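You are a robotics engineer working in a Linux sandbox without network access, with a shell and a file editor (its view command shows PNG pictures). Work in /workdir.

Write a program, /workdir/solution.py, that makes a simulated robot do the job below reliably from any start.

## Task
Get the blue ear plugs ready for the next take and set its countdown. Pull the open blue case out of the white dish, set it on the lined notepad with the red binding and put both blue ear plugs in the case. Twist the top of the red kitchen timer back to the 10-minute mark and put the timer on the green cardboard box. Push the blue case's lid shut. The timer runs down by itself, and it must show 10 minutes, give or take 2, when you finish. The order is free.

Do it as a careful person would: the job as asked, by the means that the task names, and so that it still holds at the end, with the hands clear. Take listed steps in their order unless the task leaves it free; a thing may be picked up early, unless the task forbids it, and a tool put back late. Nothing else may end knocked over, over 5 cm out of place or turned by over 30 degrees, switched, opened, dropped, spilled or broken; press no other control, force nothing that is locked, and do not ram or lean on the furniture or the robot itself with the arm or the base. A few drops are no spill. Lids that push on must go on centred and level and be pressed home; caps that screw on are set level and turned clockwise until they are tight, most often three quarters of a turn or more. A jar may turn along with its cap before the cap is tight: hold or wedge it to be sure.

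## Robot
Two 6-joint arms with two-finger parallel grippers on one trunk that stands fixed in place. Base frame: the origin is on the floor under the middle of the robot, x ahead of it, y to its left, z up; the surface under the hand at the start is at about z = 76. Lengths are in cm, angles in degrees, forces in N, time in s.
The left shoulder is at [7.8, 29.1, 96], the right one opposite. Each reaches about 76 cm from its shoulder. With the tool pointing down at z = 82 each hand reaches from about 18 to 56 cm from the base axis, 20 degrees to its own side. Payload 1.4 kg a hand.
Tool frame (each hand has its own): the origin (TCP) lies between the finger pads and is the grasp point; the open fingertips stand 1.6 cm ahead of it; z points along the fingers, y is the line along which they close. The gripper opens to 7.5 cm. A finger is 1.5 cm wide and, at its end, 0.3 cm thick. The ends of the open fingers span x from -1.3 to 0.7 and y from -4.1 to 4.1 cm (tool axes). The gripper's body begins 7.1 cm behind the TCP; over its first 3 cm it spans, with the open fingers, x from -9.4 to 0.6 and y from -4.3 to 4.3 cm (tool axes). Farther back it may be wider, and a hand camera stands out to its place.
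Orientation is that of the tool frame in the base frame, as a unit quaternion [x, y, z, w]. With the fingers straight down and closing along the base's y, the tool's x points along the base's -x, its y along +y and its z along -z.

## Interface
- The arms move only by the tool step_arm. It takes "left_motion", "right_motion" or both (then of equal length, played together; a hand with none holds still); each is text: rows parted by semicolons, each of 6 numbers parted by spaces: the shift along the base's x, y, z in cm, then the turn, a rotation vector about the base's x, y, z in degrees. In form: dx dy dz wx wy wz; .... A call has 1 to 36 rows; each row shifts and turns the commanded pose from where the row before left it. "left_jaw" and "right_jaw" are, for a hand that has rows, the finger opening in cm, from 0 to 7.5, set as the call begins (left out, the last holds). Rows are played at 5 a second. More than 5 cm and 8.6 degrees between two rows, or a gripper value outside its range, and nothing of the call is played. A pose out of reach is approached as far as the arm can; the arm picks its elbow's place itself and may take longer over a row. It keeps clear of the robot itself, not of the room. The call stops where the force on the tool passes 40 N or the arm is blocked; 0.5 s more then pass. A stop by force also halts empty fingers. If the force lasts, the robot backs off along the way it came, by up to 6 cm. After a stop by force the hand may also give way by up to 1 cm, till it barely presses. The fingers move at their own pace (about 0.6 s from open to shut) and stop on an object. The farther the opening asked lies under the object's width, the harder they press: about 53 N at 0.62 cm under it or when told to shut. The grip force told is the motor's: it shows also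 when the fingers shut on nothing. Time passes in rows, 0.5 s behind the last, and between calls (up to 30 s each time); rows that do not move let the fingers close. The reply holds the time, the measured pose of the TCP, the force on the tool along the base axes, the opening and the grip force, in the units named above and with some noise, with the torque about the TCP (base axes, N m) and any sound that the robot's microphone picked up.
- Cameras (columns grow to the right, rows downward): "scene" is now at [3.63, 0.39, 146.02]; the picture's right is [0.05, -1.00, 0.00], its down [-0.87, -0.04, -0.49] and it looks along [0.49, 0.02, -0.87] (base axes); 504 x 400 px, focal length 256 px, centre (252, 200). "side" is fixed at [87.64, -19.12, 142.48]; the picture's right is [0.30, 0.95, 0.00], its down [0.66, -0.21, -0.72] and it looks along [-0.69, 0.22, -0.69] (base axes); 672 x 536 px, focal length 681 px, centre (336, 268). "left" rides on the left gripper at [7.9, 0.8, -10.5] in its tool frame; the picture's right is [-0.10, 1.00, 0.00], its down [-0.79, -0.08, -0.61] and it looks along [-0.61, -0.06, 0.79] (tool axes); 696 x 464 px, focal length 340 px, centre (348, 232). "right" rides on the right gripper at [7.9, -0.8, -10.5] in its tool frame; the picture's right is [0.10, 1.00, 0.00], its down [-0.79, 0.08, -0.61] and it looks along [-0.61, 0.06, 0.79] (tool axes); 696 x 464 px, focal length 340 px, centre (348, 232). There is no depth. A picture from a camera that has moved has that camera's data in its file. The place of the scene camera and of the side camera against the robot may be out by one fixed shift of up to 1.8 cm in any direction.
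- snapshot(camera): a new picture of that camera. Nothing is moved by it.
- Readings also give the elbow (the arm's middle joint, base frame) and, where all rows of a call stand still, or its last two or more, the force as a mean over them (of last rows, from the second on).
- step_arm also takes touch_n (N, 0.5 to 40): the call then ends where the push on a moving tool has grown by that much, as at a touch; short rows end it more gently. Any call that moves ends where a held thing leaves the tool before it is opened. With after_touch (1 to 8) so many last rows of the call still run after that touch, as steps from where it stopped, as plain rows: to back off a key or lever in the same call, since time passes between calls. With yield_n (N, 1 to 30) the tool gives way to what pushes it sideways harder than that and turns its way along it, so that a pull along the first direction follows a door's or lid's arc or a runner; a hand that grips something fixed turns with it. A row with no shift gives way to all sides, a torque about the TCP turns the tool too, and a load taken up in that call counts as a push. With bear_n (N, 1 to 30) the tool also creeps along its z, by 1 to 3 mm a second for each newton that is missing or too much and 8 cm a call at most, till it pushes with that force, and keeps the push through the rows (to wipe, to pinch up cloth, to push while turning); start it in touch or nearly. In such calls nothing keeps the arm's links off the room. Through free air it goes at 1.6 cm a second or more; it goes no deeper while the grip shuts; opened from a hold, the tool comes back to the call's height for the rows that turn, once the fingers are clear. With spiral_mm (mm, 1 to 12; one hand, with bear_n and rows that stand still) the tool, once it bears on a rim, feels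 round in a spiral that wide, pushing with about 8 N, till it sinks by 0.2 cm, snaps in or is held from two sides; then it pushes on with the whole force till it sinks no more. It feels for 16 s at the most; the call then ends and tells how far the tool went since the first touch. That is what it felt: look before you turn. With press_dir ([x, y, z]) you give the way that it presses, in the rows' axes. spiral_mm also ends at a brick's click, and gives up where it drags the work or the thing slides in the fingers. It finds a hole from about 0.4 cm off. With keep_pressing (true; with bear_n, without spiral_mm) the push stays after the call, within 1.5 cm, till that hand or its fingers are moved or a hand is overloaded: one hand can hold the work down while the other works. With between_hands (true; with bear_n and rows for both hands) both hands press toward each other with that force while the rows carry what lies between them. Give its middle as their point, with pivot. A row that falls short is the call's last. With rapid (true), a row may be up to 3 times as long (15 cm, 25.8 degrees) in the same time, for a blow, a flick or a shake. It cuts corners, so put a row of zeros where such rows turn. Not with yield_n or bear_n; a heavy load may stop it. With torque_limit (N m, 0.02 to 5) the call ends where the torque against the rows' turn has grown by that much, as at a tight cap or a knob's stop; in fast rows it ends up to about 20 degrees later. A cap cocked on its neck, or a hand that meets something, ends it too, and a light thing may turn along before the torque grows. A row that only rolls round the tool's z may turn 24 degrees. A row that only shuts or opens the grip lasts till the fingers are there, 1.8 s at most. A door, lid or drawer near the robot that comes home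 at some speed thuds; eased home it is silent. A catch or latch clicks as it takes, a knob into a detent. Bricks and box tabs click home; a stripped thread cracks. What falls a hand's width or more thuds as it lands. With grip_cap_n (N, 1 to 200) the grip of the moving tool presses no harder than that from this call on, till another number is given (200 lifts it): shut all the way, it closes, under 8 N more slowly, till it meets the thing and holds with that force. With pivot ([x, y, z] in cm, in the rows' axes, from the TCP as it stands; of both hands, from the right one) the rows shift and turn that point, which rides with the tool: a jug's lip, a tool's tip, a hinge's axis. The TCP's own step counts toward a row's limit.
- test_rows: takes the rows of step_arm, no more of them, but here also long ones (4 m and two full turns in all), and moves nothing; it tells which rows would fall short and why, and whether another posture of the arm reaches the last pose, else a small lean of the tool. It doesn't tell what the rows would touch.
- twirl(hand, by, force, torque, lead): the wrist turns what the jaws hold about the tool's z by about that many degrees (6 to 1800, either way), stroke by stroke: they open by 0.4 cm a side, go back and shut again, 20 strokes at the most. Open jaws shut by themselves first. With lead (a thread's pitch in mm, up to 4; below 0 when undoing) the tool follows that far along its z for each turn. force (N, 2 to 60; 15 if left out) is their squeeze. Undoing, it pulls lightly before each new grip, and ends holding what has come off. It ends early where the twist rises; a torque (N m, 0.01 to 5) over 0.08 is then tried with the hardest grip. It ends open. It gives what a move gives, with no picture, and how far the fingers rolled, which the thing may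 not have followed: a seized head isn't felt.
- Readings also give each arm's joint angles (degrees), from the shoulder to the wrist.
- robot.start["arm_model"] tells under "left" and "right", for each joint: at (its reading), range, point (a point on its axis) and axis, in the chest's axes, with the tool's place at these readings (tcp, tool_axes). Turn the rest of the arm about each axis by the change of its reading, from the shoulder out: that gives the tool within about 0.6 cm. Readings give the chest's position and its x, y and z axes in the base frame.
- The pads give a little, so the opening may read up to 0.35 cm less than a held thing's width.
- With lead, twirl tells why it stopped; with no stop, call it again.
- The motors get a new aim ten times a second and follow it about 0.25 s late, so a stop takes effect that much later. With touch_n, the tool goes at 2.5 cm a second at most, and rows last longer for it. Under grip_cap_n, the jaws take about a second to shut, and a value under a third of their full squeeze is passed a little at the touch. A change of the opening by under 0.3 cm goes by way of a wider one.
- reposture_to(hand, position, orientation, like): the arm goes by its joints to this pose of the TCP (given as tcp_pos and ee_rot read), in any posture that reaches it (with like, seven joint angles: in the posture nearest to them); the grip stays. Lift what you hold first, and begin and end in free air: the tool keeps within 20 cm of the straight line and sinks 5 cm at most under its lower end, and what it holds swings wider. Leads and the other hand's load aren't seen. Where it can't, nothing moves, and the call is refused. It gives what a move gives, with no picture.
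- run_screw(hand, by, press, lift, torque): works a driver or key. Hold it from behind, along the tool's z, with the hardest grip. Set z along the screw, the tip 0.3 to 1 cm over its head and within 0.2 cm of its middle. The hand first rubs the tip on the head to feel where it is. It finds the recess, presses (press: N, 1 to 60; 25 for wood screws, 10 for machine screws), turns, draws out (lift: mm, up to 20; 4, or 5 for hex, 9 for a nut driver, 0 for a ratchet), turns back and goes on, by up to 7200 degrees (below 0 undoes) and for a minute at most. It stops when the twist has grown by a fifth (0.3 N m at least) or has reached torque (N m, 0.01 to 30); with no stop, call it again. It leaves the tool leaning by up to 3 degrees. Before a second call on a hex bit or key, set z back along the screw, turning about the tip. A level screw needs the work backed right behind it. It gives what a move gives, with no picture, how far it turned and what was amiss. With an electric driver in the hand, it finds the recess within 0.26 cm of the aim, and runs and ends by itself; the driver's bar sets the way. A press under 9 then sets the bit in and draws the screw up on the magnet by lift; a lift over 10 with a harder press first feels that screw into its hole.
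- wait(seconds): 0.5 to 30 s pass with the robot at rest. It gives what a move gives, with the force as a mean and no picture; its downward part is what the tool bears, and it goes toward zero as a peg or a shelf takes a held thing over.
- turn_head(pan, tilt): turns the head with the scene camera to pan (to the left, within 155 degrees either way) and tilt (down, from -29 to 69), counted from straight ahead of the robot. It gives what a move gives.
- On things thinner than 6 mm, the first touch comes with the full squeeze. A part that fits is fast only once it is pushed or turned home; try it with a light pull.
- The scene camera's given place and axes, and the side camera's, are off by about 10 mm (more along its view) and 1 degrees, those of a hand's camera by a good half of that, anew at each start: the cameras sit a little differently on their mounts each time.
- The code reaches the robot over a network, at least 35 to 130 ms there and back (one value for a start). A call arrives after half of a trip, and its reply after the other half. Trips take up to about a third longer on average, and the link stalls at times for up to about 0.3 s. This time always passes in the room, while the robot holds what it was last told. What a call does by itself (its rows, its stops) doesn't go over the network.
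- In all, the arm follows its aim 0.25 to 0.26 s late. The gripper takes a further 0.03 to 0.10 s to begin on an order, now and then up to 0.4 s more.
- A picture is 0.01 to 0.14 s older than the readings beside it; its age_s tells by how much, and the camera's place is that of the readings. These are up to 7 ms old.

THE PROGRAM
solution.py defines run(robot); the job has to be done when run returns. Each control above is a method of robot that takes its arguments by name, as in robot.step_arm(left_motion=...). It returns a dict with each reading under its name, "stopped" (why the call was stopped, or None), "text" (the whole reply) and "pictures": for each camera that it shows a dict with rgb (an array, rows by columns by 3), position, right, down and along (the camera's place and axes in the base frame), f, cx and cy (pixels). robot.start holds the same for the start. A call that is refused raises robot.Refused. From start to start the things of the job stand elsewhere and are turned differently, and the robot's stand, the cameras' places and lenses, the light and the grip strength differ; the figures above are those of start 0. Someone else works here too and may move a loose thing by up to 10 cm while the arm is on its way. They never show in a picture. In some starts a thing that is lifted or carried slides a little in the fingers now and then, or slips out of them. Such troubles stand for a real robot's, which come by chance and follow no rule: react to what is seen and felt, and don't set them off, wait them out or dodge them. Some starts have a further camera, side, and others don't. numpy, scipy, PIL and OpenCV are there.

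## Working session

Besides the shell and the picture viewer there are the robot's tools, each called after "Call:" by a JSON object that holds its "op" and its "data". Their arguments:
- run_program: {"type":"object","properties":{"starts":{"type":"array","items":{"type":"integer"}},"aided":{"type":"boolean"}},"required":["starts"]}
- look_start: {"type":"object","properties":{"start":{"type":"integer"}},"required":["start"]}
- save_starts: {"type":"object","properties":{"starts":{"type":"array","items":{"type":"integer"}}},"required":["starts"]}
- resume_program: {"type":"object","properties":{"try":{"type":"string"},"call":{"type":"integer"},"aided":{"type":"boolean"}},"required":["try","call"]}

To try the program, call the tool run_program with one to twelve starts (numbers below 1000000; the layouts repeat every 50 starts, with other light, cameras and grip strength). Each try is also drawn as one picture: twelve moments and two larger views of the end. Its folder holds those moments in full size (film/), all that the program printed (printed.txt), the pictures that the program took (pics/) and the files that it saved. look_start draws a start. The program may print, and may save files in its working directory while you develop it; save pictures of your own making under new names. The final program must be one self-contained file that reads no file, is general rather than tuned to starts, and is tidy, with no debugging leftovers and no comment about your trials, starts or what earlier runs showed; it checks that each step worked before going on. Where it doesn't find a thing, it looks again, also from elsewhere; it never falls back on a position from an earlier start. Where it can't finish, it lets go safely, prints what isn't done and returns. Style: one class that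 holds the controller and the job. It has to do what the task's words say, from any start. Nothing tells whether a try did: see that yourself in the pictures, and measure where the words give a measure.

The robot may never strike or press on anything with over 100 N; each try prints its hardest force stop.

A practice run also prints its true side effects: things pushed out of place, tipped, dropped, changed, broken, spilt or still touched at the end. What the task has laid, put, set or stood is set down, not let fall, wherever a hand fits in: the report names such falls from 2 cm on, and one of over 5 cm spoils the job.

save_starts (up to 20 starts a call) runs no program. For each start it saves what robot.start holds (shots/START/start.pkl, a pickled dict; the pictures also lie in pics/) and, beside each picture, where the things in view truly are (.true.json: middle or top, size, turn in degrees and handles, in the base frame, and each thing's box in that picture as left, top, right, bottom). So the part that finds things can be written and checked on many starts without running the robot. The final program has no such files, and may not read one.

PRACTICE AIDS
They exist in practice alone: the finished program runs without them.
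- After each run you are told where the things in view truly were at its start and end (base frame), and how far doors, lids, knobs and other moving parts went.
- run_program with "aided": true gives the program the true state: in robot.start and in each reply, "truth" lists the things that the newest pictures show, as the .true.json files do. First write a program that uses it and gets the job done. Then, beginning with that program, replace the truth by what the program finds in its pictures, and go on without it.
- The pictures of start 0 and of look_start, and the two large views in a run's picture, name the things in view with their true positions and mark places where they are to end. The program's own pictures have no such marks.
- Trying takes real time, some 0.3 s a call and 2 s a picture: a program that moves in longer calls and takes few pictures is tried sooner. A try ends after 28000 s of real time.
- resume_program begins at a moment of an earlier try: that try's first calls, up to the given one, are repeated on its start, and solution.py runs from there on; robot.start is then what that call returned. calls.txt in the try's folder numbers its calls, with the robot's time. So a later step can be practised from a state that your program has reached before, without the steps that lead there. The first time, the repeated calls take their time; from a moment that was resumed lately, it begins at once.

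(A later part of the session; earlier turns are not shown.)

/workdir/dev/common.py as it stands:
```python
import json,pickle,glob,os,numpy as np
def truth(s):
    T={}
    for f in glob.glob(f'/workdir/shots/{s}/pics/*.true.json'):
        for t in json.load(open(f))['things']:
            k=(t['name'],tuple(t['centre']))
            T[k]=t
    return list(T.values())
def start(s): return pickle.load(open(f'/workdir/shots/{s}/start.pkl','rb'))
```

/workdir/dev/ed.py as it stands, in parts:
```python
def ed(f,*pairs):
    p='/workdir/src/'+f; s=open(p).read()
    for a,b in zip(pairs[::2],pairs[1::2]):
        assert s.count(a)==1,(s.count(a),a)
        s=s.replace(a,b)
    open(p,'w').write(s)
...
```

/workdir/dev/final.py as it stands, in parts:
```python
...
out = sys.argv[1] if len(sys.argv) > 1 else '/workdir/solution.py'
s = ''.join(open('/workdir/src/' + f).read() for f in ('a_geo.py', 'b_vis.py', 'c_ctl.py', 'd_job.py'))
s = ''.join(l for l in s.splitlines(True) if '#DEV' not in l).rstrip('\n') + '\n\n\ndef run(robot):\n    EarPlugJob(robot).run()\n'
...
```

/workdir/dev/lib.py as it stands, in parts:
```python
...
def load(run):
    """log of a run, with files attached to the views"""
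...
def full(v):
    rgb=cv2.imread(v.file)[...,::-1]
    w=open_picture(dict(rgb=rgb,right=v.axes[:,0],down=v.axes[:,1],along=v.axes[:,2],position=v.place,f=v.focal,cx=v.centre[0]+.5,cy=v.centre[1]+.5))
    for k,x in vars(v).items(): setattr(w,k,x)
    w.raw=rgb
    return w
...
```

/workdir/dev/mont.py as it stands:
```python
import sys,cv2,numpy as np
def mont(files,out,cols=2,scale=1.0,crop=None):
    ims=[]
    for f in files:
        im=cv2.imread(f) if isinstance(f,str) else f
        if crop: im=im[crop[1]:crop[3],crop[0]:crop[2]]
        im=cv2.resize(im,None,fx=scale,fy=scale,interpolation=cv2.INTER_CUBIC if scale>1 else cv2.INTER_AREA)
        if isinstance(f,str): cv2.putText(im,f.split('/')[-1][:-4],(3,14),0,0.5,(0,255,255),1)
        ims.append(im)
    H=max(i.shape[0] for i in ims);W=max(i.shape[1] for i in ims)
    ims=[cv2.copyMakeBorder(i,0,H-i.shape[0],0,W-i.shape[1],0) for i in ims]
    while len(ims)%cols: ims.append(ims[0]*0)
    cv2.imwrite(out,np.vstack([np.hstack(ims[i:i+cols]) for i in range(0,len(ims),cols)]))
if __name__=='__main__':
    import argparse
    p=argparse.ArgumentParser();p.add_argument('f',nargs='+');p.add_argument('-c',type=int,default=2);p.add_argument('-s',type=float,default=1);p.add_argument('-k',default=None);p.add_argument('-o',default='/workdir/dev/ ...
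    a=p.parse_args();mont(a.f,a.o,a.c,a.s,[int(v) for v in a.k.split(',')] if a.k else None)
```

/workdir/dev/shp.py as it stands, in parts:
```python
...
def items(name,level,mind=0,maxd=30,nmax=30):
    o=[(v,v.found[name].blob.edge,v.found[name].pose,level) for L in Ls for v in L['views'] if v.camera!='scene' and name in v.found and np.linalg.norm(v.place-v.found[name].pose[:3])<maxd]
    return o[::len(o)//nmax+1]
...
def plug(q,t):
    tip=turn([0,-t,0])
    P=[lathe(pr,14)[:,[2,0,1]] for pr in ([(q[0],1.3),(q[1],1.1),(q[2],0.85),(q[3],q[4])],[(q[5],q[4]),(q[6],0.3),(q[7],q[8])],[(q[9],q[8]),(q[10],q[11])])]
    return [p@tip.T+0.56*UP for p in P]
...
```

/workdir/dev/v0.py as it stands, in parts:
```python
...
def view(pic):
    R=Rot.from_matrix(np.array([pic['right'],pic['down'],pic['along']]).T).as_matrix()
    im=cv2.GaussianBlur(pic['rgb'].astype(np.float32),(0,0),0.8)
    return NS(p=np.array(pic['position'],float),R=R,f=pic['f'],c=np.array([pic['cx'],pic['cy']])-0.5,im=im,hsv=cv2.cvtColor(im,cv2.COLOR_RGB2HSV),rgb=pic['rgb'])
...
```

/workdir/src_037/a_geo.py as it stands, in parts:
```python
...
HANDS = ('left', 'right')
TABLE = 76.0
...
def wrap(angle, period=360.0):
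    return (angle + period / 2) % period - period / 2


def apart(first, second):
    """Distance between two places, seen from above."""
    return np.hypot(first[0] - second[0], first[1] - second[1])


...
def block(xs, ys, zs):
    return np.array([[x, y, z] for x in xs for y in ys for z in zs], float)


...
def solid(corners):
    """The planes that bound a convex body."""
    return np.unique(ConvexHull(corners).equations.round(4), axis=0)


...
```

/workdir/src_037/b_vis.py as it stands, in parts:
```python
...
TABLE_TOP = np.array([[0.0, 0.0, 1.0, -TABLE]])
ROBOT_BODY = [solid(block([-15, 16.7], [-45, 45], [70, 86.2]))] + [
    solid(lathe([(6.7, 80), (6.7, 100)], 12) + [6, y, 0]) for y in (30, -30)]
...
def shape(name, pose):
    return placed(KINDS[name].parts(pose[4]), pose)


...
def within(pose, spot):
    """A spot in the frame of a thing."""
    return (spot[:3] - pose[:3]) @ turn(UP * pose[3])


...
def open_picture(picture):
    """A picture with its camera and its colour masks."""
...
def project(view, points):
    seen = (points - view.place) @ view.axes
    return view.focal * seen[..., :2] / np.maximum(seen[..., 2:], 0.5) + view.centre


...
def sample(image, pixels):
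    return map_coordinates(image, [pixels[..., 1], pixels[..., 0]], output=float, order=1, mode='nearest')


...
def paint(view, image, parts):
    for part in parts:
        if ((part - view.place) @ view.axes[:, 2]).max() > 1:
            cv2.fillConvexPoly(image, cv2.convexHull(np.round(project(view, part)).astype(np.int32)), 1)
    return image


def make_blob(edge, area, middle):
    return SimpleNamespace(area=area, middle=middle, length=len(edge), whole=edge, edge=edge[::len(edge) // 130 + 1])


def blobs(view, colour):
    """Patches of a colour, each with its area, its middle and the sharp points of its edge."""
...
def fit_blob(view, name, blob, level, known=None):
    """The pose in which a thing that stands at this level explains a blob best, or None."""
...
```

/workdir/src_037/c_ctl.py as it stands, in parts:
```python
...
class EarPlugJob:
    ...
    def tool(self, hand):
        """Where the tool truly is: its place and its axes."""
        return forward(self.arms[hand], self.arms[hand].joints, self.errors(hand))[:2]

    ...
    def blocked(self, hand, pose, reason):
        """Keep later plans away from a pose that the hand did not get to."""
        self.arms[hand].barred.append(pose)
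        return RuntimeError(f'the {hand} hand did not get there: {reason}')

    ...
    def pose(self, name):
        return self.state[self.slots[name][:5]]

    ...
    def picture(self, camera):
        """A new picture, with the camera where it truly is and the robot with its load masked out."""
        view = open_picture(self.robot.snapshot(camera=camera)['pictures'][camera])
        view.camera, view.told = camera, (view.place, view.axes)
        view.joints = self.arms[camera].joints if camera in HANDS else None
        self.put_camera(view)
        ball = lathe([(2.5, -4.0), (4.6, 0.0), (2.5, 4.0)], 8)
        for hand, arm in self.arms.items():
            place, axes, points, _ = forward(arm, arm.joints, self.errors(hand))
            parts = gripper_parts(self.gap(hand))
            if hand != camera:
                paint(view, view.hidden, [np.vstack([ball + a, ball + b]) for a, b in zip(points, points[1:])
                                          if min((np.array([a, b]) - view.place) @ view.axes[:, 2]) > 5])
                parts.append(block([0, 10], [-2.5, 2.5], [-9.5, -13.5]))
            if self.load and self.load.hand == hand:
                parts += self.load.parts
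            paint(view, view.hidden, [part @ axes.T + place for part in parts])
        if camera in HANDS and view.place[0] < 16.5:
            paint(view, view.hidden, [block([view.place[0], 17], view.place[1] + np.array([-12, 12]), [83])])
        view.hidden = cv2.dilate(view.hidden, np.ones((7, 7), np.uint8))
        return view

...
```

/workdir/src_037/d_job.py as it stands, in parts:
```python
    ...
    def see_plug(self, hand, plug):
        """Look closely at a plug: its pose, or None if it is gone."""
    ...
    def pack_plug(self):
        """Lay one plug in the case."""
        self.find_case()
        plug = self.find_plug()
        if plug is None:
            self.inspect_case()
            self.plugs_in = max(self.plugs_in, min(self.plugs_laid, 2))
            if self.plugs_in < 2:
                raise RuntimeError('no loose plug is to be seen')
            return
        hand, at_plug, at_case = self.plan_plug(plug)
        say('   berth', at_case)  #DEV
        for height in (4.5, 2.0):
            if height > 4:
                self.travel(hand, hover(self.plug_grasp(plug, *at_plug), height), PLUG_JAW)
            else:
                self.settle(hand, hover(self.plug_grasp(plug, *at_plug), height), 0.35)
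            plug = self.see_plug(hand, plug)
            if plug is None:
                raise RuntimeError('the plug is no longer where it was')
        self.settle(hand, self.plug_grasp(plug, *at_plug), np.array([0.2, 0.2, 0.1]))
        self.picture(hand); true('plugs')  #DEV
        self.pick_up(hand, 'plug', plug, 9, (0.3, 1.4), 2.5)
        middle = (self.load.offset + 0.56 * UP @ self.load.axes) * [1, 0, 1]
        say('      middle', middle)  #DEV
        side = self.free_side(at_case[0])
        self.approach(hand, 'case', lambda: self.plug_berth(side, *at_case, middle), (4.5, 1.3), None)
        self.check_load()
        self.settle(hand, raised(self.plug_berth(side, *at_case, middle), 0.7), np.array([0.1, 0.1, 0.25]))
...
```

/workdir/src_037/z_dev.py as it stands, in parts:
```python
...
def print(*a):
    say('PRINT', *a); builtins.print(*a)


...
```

```bash
cd /workdir/dev && cat lib.py | head -40; cat plan.py | head -80; cat t_near.py | head -50; cat sum.py
```

```text
import sys,time,pickle,json,glob
from common import *
from mont import mont
for f in ('a_geo','b_vis'): exec(compile(open(f'/workdir/src/{f}.py').read(),f'/workdir/src/{f}.py','exec'))
np.set_printoptions(precision=2,suppress=True,linewidth=200)
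def draw(v,im,parts,col=(0,255,255),k=1,o=(0,0)):
    for P in parts:
        cv2.polylines(im,[cv2.convexHull(np.round((((project(v,P)-o)+0.5)*k-0.5)*16).astype(np.int32))],True,col,1,cv2.LINE_AA,4)
TN={'notepad':'test log pad','box':'large ear plug box','timer':'kitchen timer','dish':'drying dish','case':'ear plug case','plug':'two-flange ear plug'}

def load(run):
    """log of a run, with files attached to the views"""
    d=glob.glob(f'/workdir/runs/{run}*')[0] if not run.startswith('/') else run
    if os.path.isdir(f'/workdir/runs/{run}'): d=f'/workdir/runs/{run}'
    L=pickle.load(open(d+'/log.pkl','rb'))
    fs=sorted(f for f in glob.glob(d+'/pics/*.png') if not f.split('/')[-1].startswith('000'))
    snaps=[i for i,c in enumerate(L['calls']) if c[0]=='snapshot']
    fs=fs[len(fs)-len(snaps):]
    L['files']=dict(zip(snaps,fs))
    for v in L['views']: v.file=L['files'][v.n]
    L['by']={v.n:v for v in L['views']}
    return L
def full(v):
    rgb=cv2.imread(v.file)[...,::-1]
    w=open_picture(dict(rgb=rgb,right=v.axes[:,0],down=v.axes[:,1],along=v.axes[:,2],position=v.place,f=v.focal,cx=v.centre[0]+.5,cy=v.centre[1]+.5))
    for k,x in vars(v).items(): setattr(w,k,x)
    w.raw=rgb
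    return w
def crop(v,pt,half,k,parts=(),cols=((0,255,255),(0,0,255),(0,255,0),(255,0,255))):
    c=np.round(project(v,np.array(pt,float))).astype(int) if len(pt)==3 else np.array(pt,int)
    im=cv2.copyMakeBorder(cv2.imread(v.file),400,400,400,400,0)
    c=np.clip(c,-100,[790,560]);o=c-half
    im=im[o[1]+400:o[1]+400+2*half,o[0]+400:o[0]+400+2*half]
    im=cv2.resize(im,None,fx=k,fy=k,interpolation=cv2.INTER_CUBIC)
    for P,col in zip(parts,cols*3): draw(v,im,P,col,k,o)
    cv2.putText(im,'#%d'%v.n,(3,14),0,0.5,(0,255,255),1)
    return im
"""offline planning over (mixed) layouts"""
import sys,time,pickle,os
os.environ['OMP_NUM_THREADS']=os.environ['OPENBLAS_NUM_THREADS']='1'
from common import *
from multiprocessing import Pool
SRC=os.environ.get('SRC','src')
for f in ('a_geo','b_vis'): exec(compile(open(f'/workdir/{SRC}/{f}.py').read(),f,'exec'))
exec(compile(open(f'/workdir/{SRC}/c_ctl.py').read()+open(f'/workdir/{SRC}/d_job.py').read(),'job','exec'))
np.set_printoptions(precision=1,suppress=True,linewidth=200)
OUT=[]
def say(*a): OUT.append(a)
def true(*a): pass
TN={'notepad':'test log pad','box':'large ear plug box','timer':'kitchen timer','dish':'drying dish','case':'ear plug case'}
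def layout(s):
    O=pickle.load(open('/workdir/dev/layouts.pkl','rb')); return O.get(s,O[1])
def mixed(k):
    if k<40: return layout(k)
    r=np.random.default_rng(k); o=layout(k%40); P=[]
    o['notepad'][:2]+=r.normal(0,1.5,2); o['notepad'][3]=r.uniform(-180,180)
    while len(P)<2:
        q=layout(r.integers(40)); p=q['plugs'][r.integers(len(q['plugs']))]+np.r_[r.normal(0,.7,2),0,r.uniform(0,360),0]
        w=abs(within(o['notepad'],p)[:2])
        if np.linalg.norm(np.maximum(w-[5.3,7.4],0))>3 and apart(p,o['timer'])>7 and apart(p,o['dish'])>9 and apart(p,o['box'])>8 and all(apart(p,x)>5 for x in P) and p[0]>19: P.append(p)
    o['plugs']=P; return o
def dense(gaps):
    b=[np.linspace([1,0],[0,1],c) for c in (14,12,4)]
    return np.vstack([np.einsum('ia,jb,kc,abcd->ijkd',*b,p.reshape(2,2,2,3)).reshape(-1,3) for g in gaps for p in gripper_parts(g)]+[gripper_points(gaps[0])])
class Job(EarPlugJob):
    def find(s,*a): pass
    def find_case(s): return s.pose('case')
    def travel(s,hand,goal,jaw=None):
        s.arms[hand].joints=s.route(hand,[goal])[0]; s.arms[HANDS[hand=='left']].joints=PARKED
    def approach(s,hand,name,grasp,*a): s.travel(hand,grasp())
    def pick_up(s,hand,name,pose,*a): s.load=SimpleNamespace(hand=hand,name=name,pose=pose,axes=s.tool(hand)[1])
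    def look(s,*a): return SimpleNamespace(found=KINDS)
    def set_down(s,spot,axes):
        l,s.load=s.load,None; s.levels[l.name]=spot[2]; s.renew(l.name,np.r_[spot,l.pose[3]+turn_between(l.axes,axes)[2],l.pose[4]])
def make(k):
    j=Job(SimpleNamespace(start=start(0),Refused=KeyError)); o=mixed(k); r=np.random.default_rng(k+1000)
    for h in HANDS: j.state[j.slots[h]]=r.normal(0,1,len(ARM_SPREAD))*ARM_SPREAD*0.7; j.arms[h].joints=PARKED
    for n in TN: j.renew(n,o[n])
    j.loose_plugs=list(o['plugs']); return j,o,r
def one(k):
    j,o,r=make(k); res=[]; t=time.process_time()
    try: j.move_case()
    except RuntimeError as e: return [(k,-9,-9,999,str(e),o['notepad'])]
    j.state[j.slots['case'][:2]]+=r.normal(0,.4,2); t=time.process_time()-t
    while j.loose_plugs:
        p=j.loose_plugs.pop(0); t1=time.process_time()
        try: h,a,b=j.plan_plug(p)
        except RuntimeError as e: res.append((k,-9,-9,999,str(e),p,j.pose('case'))); continue
        t1=time.process_time()-t1
        pl,R=j.plug_grasp(p,*a); P=dense([2.6,0.8]); cost=int(OUT[-1][-1])
        told,tR=forward(j.arms[h],j.posture(h,pl,R))[:2]
        res.append((k,round(min(clearance(s,P@R.T+pl) for s in j.solids()),1),round(min(clearance(s,P@tR.T+told) for s in ROBOT_BODY),1),cost,h,a,b,p[[0,1,3]],j.pose('case')[[0,1,3]],round(t,1),round(t1,1)))
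        j.packed_plugs.append(np.r_[j.free_side(b[0])*heading(b[0]-90),b[0]]); j.travel(h,j.plug_berth(0,*b))
    return res
if __name__=='__main__':
    r=sum(Pool(2).map(one,range(int(sys.argv[1]),int(sys.argv[2]))),[])
    print(len(r),'none',sum(x[3]==999 for x in r),'clear<0.3',sum(-9<x[1]<.3 for x in r),'<0.6',sum(-9<x[1]<.6 for x in r),'body<0.3',sum(-9<x[2]<.3 for x in r),'cost>45',sum(45<x[3]<999 for x in r),'time',max(x[-2] for x in r if x[3]<999),max(x[-1] for x in r if x[3]<999))
    for x in sorted(r,key=lambda x:min(x[1],x[2],1)-x[3]/200)[:int(sys.argv[3])]: print(*x)
from lib import *
import sys
rows=[]
for d in sorted(glob.glob('/workdir/runs/0[23]*_start*')):
    try: L=pickle.load(open(d+'/log.pkl','rb'))
    except Exception: continue
    o=[]
    for h in HANDS:
        a=L['arms'][h]; e=L['state'][L['slots'][h]].copy(); e[17:]=0
        pl,R=tool_at(np.array([18.4,10.2,76.2]),tool_axes(13,-8))
        j=inverse(a,pl,R,errors=e); t,tR=forward(a,j)[:2]
        o.append((t+tR@FINGERTIP)-(pl+R@FINGERTIP))
    rows.append(np.r_[o[0],o[1]])
    if '034' in d: print(d[-12:],rows[-1])
rows=np.array(rows); print(len(rows),rows.mean(0),rows.std(0)); 
for k in (0.3,0.5,0.7,1.0,1.3,1.6): print(k,(rows[:,0]<-k).mean(),(rows[:,3]<-k).mean(),((rows[:,0]<-k)&(rows[:,3]<-k)).mean())
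import sys,glob,re,pickle,numpy as np
# sum.py first [last]: one line per try, plus notable lines
a=int(sys.argv[1]);b=int(sys.argv[2]) if len(sys.argv)>2 and sys.argv[2].isdigit() else 9999
pat=sys.argv[-1] if not sys.argv[-1].isdigit() else 'PRINT|Traceback|!'
for d in sorted(glob.glob('/workdir/runs/*_start*'),key=lambda d:(int(d.split('/')[-1].split('_')[0]),int(d.split('start')[-1]))):
    n=int(d.split('/')[-1].split('_')[0])
    if not a<=n<=b: continue
    try: L=open(d+'/out.txt').read().split('\n')
    except Exception: print(d,'no out'); continue
    steps=''.join({'move_case':'C','pack_plug':'P','swing_lid':'S','press_lid':'L','shut_lid':'L','read_timer':'R','twist_timer':'T','move_timer':'M'}.get(l.split()[1],'?') for l in L if l.startswith('STEP'))
    t=[l for l in L if re.match(r'#\d+ t=',l)][-1].split()[:2]
    print('==',d.split('/')[-1],steps,*t); last=''
    for l in L:
        m=re.match(r'\s*(#\d+)',l)
        if m: last=m[1]
        if re.search(pat,l): print('  ',last,re.sub(r'\s+',' ',l.replace('array','').replace('np.float64',''))[:170])
```

```bash
cd /workdir/dev && cat > t_edge.py <<'E'
"""where is the platform's front edge, as hand cameras above it see it"""
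from lib import *
from scipy.optimize import least_squares
rows=[]
for d in sorted(glob.glob('/workdir/runs/0[23]*_start*')):
    try: L=load(d)
    except Exception: continue
    for v in L['views']:
        if v.camera=='scene' or v.place[0]>16.0 or abs(v.place[1])>22 or v.place[2]>104: continue
        rgb=cv2.GaussianBlur(cv2.imread(v.file)[...,::-1].astype(np.float32),(0,0),1.2)
        warm=(rgb[...,0]-rgb[...,2])/(rgb.sum(-1)+10)
        pts=[]
        for y in np.linspace(-7,7,15)+v.place[1]:
            xs=np.linspace(14,22,161); px=project(v,np.c_[xs,xs*0+y,xs*0+83])
            ok=(px>3).all(1)&(px<[692,200]).all(1)
            if ok.sum()<30: continue
            w=sample(warm,px[ok]); g=np.gradient(gaussian_filter1d(w,2)); i=g.argmax()
            if 5<i<len(w)-6 and w[i+5]-w[i-5]>0.05: pts.append(xs[ok][i])
        if len(pts)>3: rows.append((d[-12:],v.n,v.camera,v.place,np.median(pts),np.ptp(pts)))
print(len(rows))
for r in rows[::max(1,len(rows)//30)]: print(*r[:4],'%.2f %.2f'%r[4:])
P=np.array([r[3] for r in rows]); X=np.array([r[4] for r in rows])
f=lambda q: P[:,0]+(q[0]-P[:,0])*(P[:,2]-83)/(P[:,2]-q[1])-X
s=least_squares(f,[16.7,85],loss='soft_l1',f_scale=.3); print(s.x,np.percentile(f(s.x),[2,10,50,90,98]))
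print(np.percentile(f([16.7,86.2]),[2,10,50,90,98]))
E
python3 t_edge.py
```

```text
84
/020_start17 61 left [14.25  5.38 94.71] 17.40 1.45
/020_start17 69 left [14.24  5.6  94.7 ] 17.45 1.35
/020_start17 77 left [14.38  5.56 94.62] 17.40 1.45
/020_start17 85 left [14.29  5.59 94.69] 17.45 0.05
/020_start17 93 left [14.4   5.57 94.7 ] 17.45 1.45
/020_start17 101 left [14.37  5.56 94.74] 17.45 1.45
/020_start17 105 left [14.27  5.69 90.16] 18.15 0.00
/021_start22 55 left [ 15.72  21.42 101.51] 15.25 5.45
/022_start37 61 left [15.83 13.88 91.37] 15.72 2.90
/022_start37 69 left [15.5  13.72 92.1 ] 15.85 1.25
/022_start72 59 right [15.09 14.91 94.15] 16.05 3.25
/022_start72 63 right [14.63 14.8  90.12] 16.70 0.20
/022_start75 60 right [15.76  8.38 94.23] 15.80 3.80
/022_start75 64 right [14.87  8.48 89.96] 16.40 0.05
/022_start89 59 left [14.57  8.88 93.65] 16.45 0.00
/022_start89 70 left [14.1   8.92 91.45] 17.00 0.00
024_start139 60 left [14.19  8.59 91.22] 16.35 0.10
024_start139 66 left [14.13  8.64 91.75] 16.40 0.10
/024_start25 67 right [15.35  9.81 90.82] 16.55 0.00
/024_start75 63 right [15.67 10.36 90.01] 16.05 0.00
026_start250 499 left [ 15.86  19.41 101.99] 16.45 0.00
029_start322 62 right [15.24 14.59 93.9 ] 16.35 3.15
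029_start322 66 right [15.03 14.81 89.39] 16.95 0.00
030_start139 66 left [14.51  8.52 91.1 ] 16.45 0.05
/030_start17 66 right [15.87  4.61 90.03] 16.95 0.05
/030_start67 60 left [15.86  4.29 92.85] 17.15 2.75
/030_start67 64 left [15.62  4.17 88.41] 18.05 0.00
/031_start17 64 left [14.15  6.08 92.43] 17.30 0.05
031_start358 69 left [ 15.96 -14.17  90.95] 16.30 0.05
031_start367 87 left [14.54  4.81 92.08] 16.95 0.05
031_start372 54 left [ 15.58  21.62 101.1 ] 15.38 4.45
031_start372 61 right [15.25 14.89 91.13] 16.70 0.05
031_start389 66 right [15.39  6.65 95.8 ] 15.30 1.00
031_start389 70 right [14.14  6.88 91.54] 15.95 0.10
032_start437 60 left [15.25 14.17 94.26] 15.85 0.30
032_start437 64 left [14.79 14.39 89.74] 16.30 0.10
034_start147 59 right [13.52  7.04 93.61] 17.35 0.05
034_start197 57 left [11.53  8.57 94.23] 17.00 0.05
034_start247 56 left [12.06  9.08 94.52] 17.65 0.00
034_start297 57 left [13.57  8.74 92.69] 18.15 0.05
/034_start97 54 left [ 15.06  17.08 100.66] 16.65 1.50
/034_start97 65 left [ 15.31  17.36 100.69] 16.65 1.75
[16.07 86.  ] [-1.09 -0.8  -0.02  0.8   1.05]
[-0.03  0.16  1.09  1.85  2.25]
```

```bash
cd /workdir/dev && python3 - <<'E'
from ed import *
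ed('b_vis.py',
"""ROBOT_BODY = [solid(block([-15, 16.7], [-45, 45], [70, 86.2]))] + [""",
"""DECK_FRONT, DECK_TOP = 16.7, 86.2
ROBOT_BODY = [solid(block([-15, DECK_FRONT], [-45, 45], [70, DECK_TOP]))] + [""")
ed('c_ctl.py',
"""        if camera in HANDS and view.place[0] < 16.5:
            paint(view, view.hidden, [block([view.place[0], 17], view.place[1] + np.array([-12, 12]), [83])])
""",
"""        if camera in HANDS and view.place[0] < DECK_FRONT:
            across = view.place[1] + (view.place[2] - DECK_TOP) * np.array([-1, 1])
            paint(view, view.hidden, [block([view.place[0], DECK_FRONT], across, [DECK_TOP])])
""")
ed('d_job.py',
"""            if plug is None:
                raise RuntimeError('the plug is no longer where it was')
""",
"""            if plug is None:
                raise self.blocked(hand, self.tool(hand), 'the plug is not to be seen where it was')
""")
E
cat > t_edge2.py <<'E'
from lib import *
ims=[]
for d,n in [('020_start17',61),('020_start17',105),('030_start67',64),('030_start17',66),('031_start17',64),('034_start297',57),('034_start247',56),('031_start389',70),('022_start72',63),('024_start75',63),('029_start322',66),('031_start358',69)]:
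    L=load(d); v=L['by'][n]; im=cv2.imread(v.file); m=np.zeros(im.shape[:2],np.uint8)
    across = v.place[1] + (v.place[2] - DECK_TOP) * np.array([-1, 1])
    paint(v,m,[block([v.place[0], DECK_FRONT], across, [DECK_TOP])]); m=cv2.dilate(m,np.ones((7,7),np.uint8))
    cv2.drawContours(im,cv2.findContours(m,cv2.RETR_EXTERNAL,cv2.CHAIN_APPROX_NONE)[0],-1,(0,255,255),2)
    ims.append(cv2.resize(im,None,fx=.6,fy=.6,interpolation=cv2.INTER_AREA))
cv2.imwrite('m.png',np.vstack([np.hstack(ims[i:i+3]) for i in range(0,12,3)]))
E
python3 t_edge2.py
```

```text
(no output)
```

View /workdir/dev/m.png

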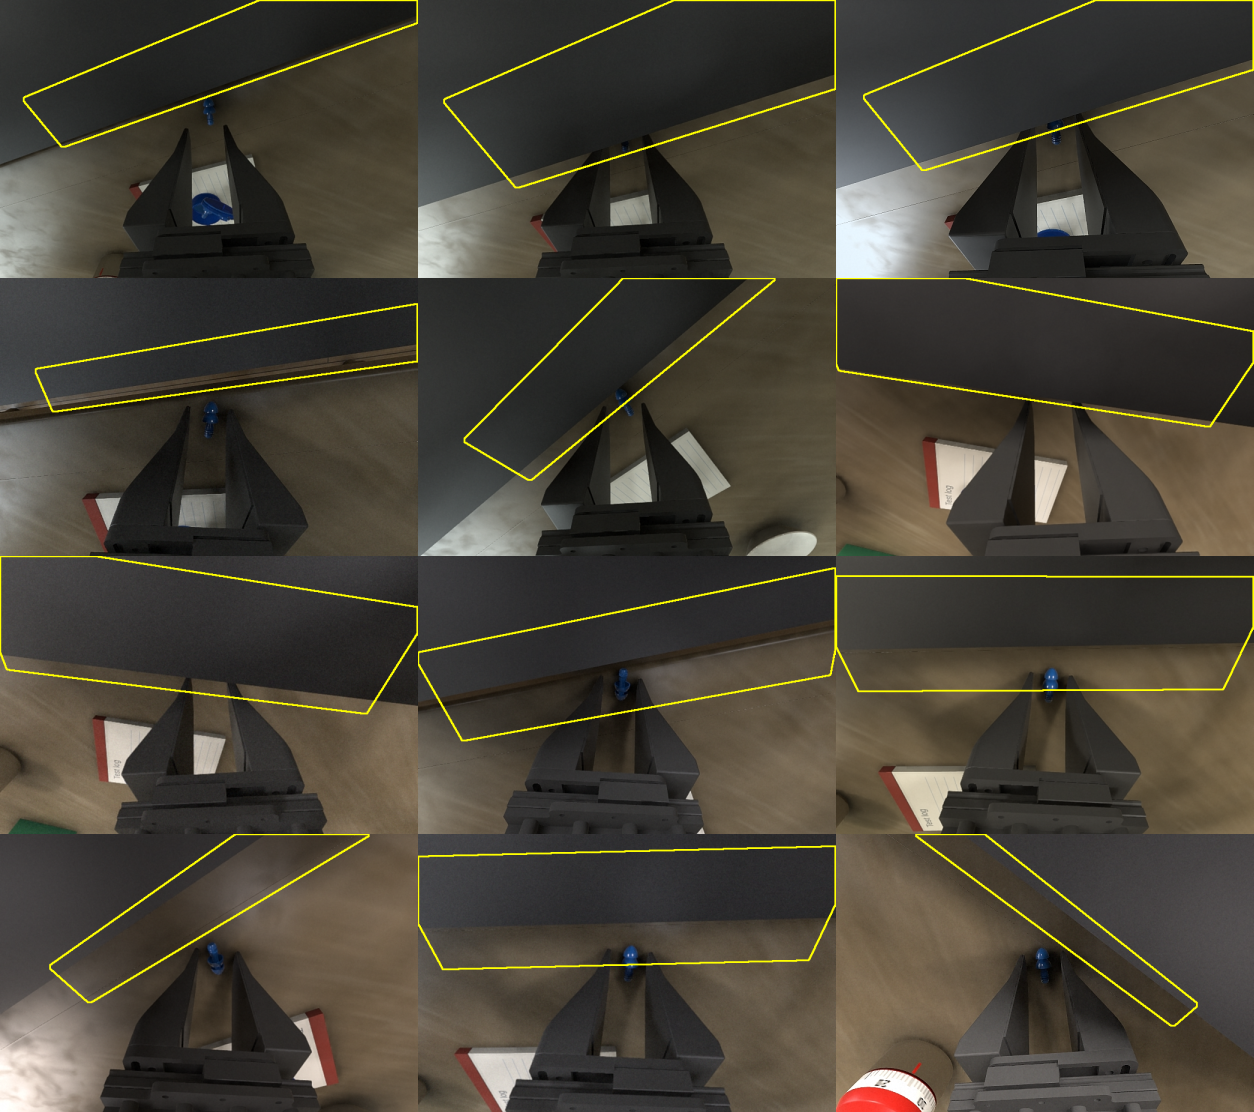

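```bash
cd /workdir/dev && python3 - <<'E'
from ed import *
ed('b_vis.py',
"""def make_blob(edge, area, middle):""",
'''def deck_seen(view):
    """The strip of the robot's deck ahead of a camera that is over it. It ends where the brown of the wood begins."""
    fronts = DECK_FRONT + np.arange(-2.0, 0.8, 0.1)
    across = view.place[1] + (view.place[2] - DECK_TOP) * np.linspace(-0.7, 0.7, 15)
    pixels = project(view, block(fronts, across, [DECK_TOP])).reshape(len(fronts), -1, 2)
    brown = sample(view.rgb @ np.float32([3, 0, -2]), pixels).mean(1)
    return block([view.place[0], fronts[np.diff(brown).argmax()] + 0.2], across[[0, -1]], [DECK_TOP])


def make_blob(edge, area, middle):''')
ed('c_ctl.py',
"""            across = view.place[1] + (view.place[2] - DECK_TOP) * np.array([-1, 1])
            paint(view, view.hidden, [block([view.place[0], DECK_FRONT], across, [DECK_TOP])])
""",
"""            paint(view, view.hidden, [deck_seen(view)])
""")
E
cat > t_edge2.py <<'E'
from lib import *
ims=[]
for d in sorted(glob.glob('/workdir/runs/0[23]*_start*')):
    try: L=load(d)
    except Exception: continue
    V=[v for v in L['views'] if v.camera!='scene' and v.place[0]<DECK_FRONT]
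    for v in sorted(V,key=lambda v:v.place[2])[:1]:
        v=full(v); im=cv2.imread(v.file); m=np.zeros(im.shape[:2],np.uint8)
        paint(v,m,[deck_seen(v)]); m=cv2.dilate(m,np.ones((7,7),np.uint8))
        cv2.drawContours(im,cv2.findContours(m,cv2.RETR_EXTERNAL,cv2.CHAIN_APPROX_NONE)[0],-1,(0,255,255),1)
        ims.append((v.place[0]+v.place[2]/3,cv2.resize(np.clip(im[:300,120:570]*1.6,0,255).astype(np.uint8),None,fx=.55,fy=.55,interpolation=cv2.INTER_AREA)))
print(len(ims)); ims=[x[1] for x in sorted(ims,key=lambda x:x[0])][:36]
cv2.imwrite('m.png',np.vstack([np.hstack(ims[i:i+6]) for i in range(0,len(ims)//6*6,6)]))
E
python3 t_edge2.py
```

```text
45
```

View /workdir/dev/m.png

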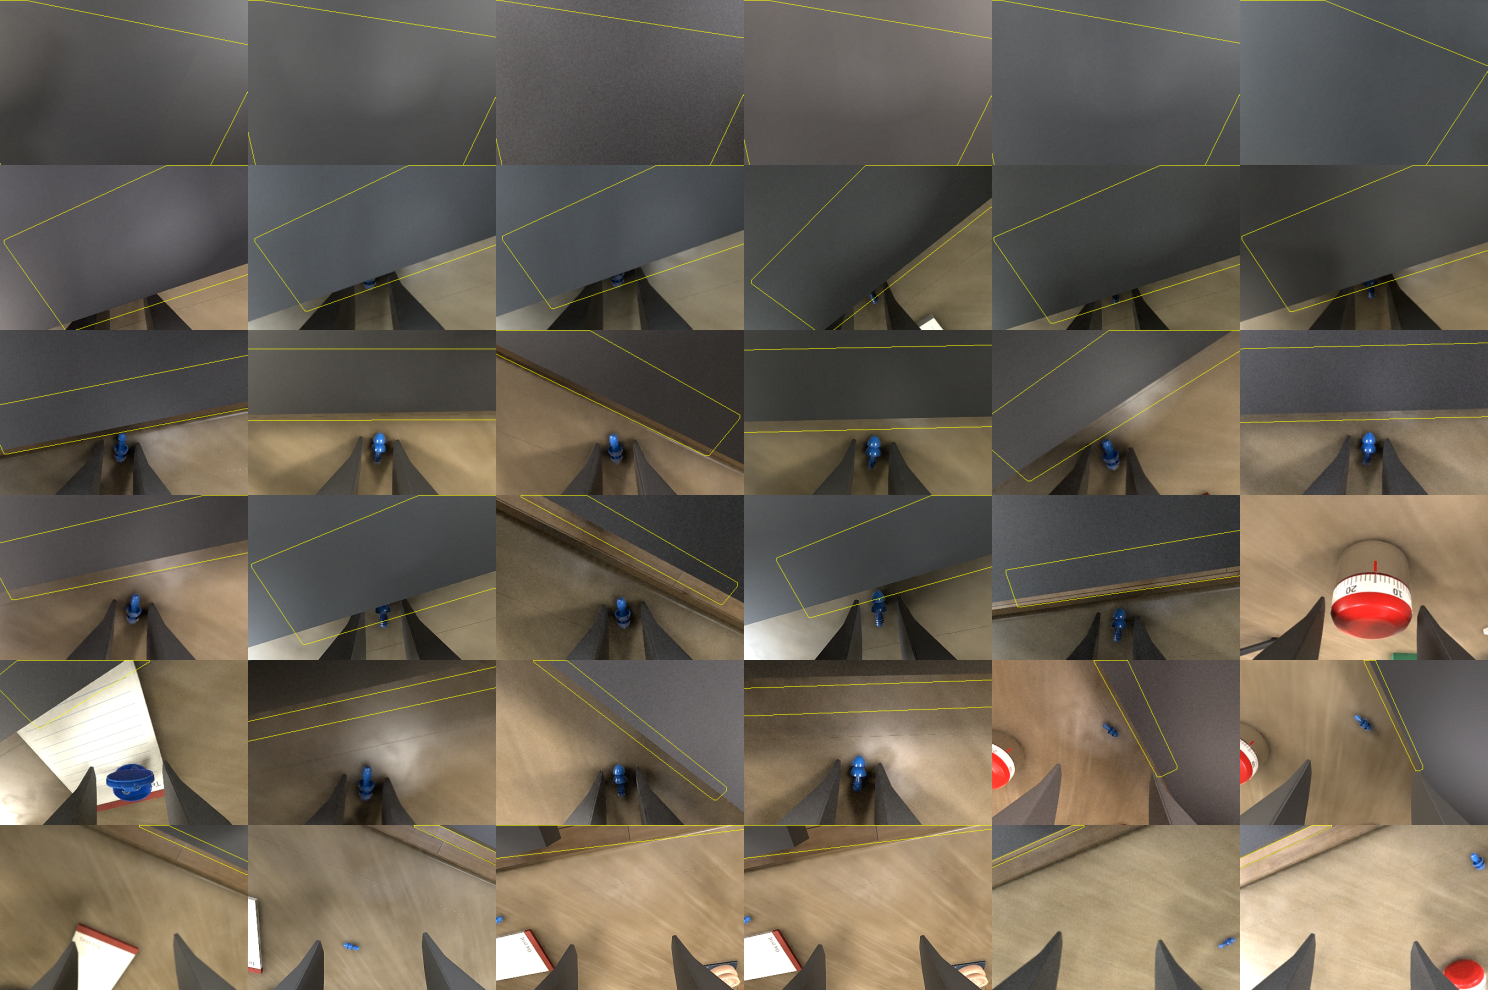

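```bash
cd /workdir/dev && sed -i 's/argmax()\] + 0.2\], across/argmax()] + 0.15], across/' ../src/b_vis.py && cat > t_half.py <<'E'
import os; os.environ['OMP_NUM_THREADS']=os.environ['OPENBLAS_NUM_THREADS']='1'
from lib import *
r=np.random.default_rng(0); rows=[]; steps=[]
for d in sorted(glob.glob('/workdir/runs/03[0-7]_start*')):
    try: L=load(d)
    except Exception: continue
    V=[v for v in L['views'] if v.camera!='scene' and abs(v.gap-2.6)<.2 and getattr(v,'plugs',[]) and not v.load]
    for v in V[:2]:
        p=min(v.plugs,key=lambda p:apart(p,v.tool[0]))
        if apart(p,v.tool[0])>3: continue
        for _ in range(2):
            rgb=cv2.imread(v.file)[...,::-1].copy(); a=np.radians(r.uniform(-45,45)); n=np.array([np.sin(a),np.cos(a)])
            s=project(v,np.vstack(shape('plug',p)))@n; f=r.uniform(0,.6); yy,xx=np.indices(rgb.shape[:2]); t=xx*n[0]+yy*n[1]-(s.min()+f*np.ptp(s))
            rgb[t<-6]=45
            w=open_picture(dict(rgb=rgb,right=v.axes[:,0],down=v.axes[:,1],along=v.axes[:,2],position=v.place,f=v.focal,cx=v.centre[0]+.5,cy=v.centre[1]+.5)); w.variants=v.variants; w.hidden[t<0]=1
            B=[b for b in blobs(w,'blue') if np.linalg.norm(b.middle-project(v,p[:3]))<45]
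            F=[x for x in (fit_blob(w,'plug',b,TABLE) for b in B) if x]
            rows.append((f,F[0].cover,*abs(within(p,F[0].pose)),abs(wrap(F[0].pose[3]-p[3]))) if F else (f,0,0,0,0,0))
rows=np.array(rows); print(len(rows))
for lo in np.arange(0,.6,.1):
    q=rows[(rows[:,0]>lo)&(rows[:,0]<lo+.1)]; k=q[q[:,1]>0]
    print('%.1f'%lo,len(q),len(k),np.median(k[:,1:],0) if len(k) else '',np.percentile(k[:,1:],90,axis=0) if len(k) else '',k[:,1:].max(0) if len(k) else '')
E
python3 t_half.py; python3 - <<'E'
import glob,re,numpy as np
D=[]
for f in glob.glob('/workdir/runs/03*_start*/out.txt'):
    last=None
    for l in open(f):
        if l.startswith('STEP'): last=None
        m=re.match(r'\s+plug \[(.*)\]',l)
        if m:
            p=np.array(m[1].split(),float)
            if last is not None: D.append((*abs(p-last)[:3],abs((p[3]-last[3]+180)%360-180)))
            last=p
D=np.array(D); print(len(D),np.percentile(D,[50,90,99,100],axis=0).round(2),np.sort(D[:,3])[-8:])
E
```

```text
240
0.0 39 39 [0.83 0.01 0.   0.01 0.08] [0.89 0.03 0.   0.02 0.31] [0.94 0.04 0.   0.03 0.62]
0.1 36 32 [0.76 0.02 0.   0.02 0.13] [0.79 0.05 0.   0.05 0.36] [0.82 0.06 0.01 0.06 0.48]
0.2 37 36 [0.67 0.03 0.   0.02 0.22] [0.72 0.07 0.01 0.04 0.54] [0.74 0.19 0.01 0.07 1.03]
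0.3 39 34 [0.54 0.02 0.   0.02 0.37] [0.6  0.2  0.01 0.05 1.15] [  0.62   0.33   0.01   0.08 179.55]
0.4 47 31 [0.45 0.03 0.   0.04 0.5 ] [0.49 0.08 0.02 0.1  1.01] [0.57 0.3  0.03 0.14 2.16]
0.5 42 17 [0.4  0.03 0.   0.03 0.62] [0.44 0.09 0.01 0.11 1.16] [0.45 0.14 0.03 0.11 1.63]
226 [[0.04 0.04 0.03 0.36]
 [0.15 0.15 0.11 1.39]
 [0.63 0.39 0.16 3.32]
 [0.81 0.64 0.23 5.02]] [1.95 1.96 2.87 3.04 3.26 3.34 3.89 5.02]
```

```bash
cd /workdir/dev && python3 - <<'E'
from ed import *
ed('d_job.py',
"""            plug = self.see_plug(hand, plug)
            if plug is None:
                raise self.blocked(hand, self.tool(hand), 'the plug is not to be seen where it was')
""",
"""            aimed, plug = plug, self.see_plug(hand, plug)
            if plug is None or abs(wrap(plug[3] - aimed[3])) > 15:
                raise self.blocked(hand, self.tool(hand), 'the plug is not to be seen as it lay')
""")
E
./mk.sh; python3 - <<'E'
import pickle,numpy as np
O=pickle.load(open('/workdir/dev/layouts.pkl','rb'))
for k,o in sorted(O.items()):
    for p in o['plugs']:
        if p[0]<23: print(k,np.round(p[[0,1,3]],1))
E
```

```text
built
8 [  20.7  -11.5 -138. ]
14 [ 22.6  -0.6 117. ]
15 [ 20.3  -9.7 106. ]
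17 [ 20.9   2.6 167. ]
20 [  21.1    7.2 -141. ]
22 [ 22.1  15.2 173. ]
25 [ 21.8   7.4 -17. ]
26 [22.4  6.5 81. ]
32 [ 20.5   3.6 106. ]
37 [21.7 17.  32. ]
39 [ 20.1   5.9 -17. ]
```

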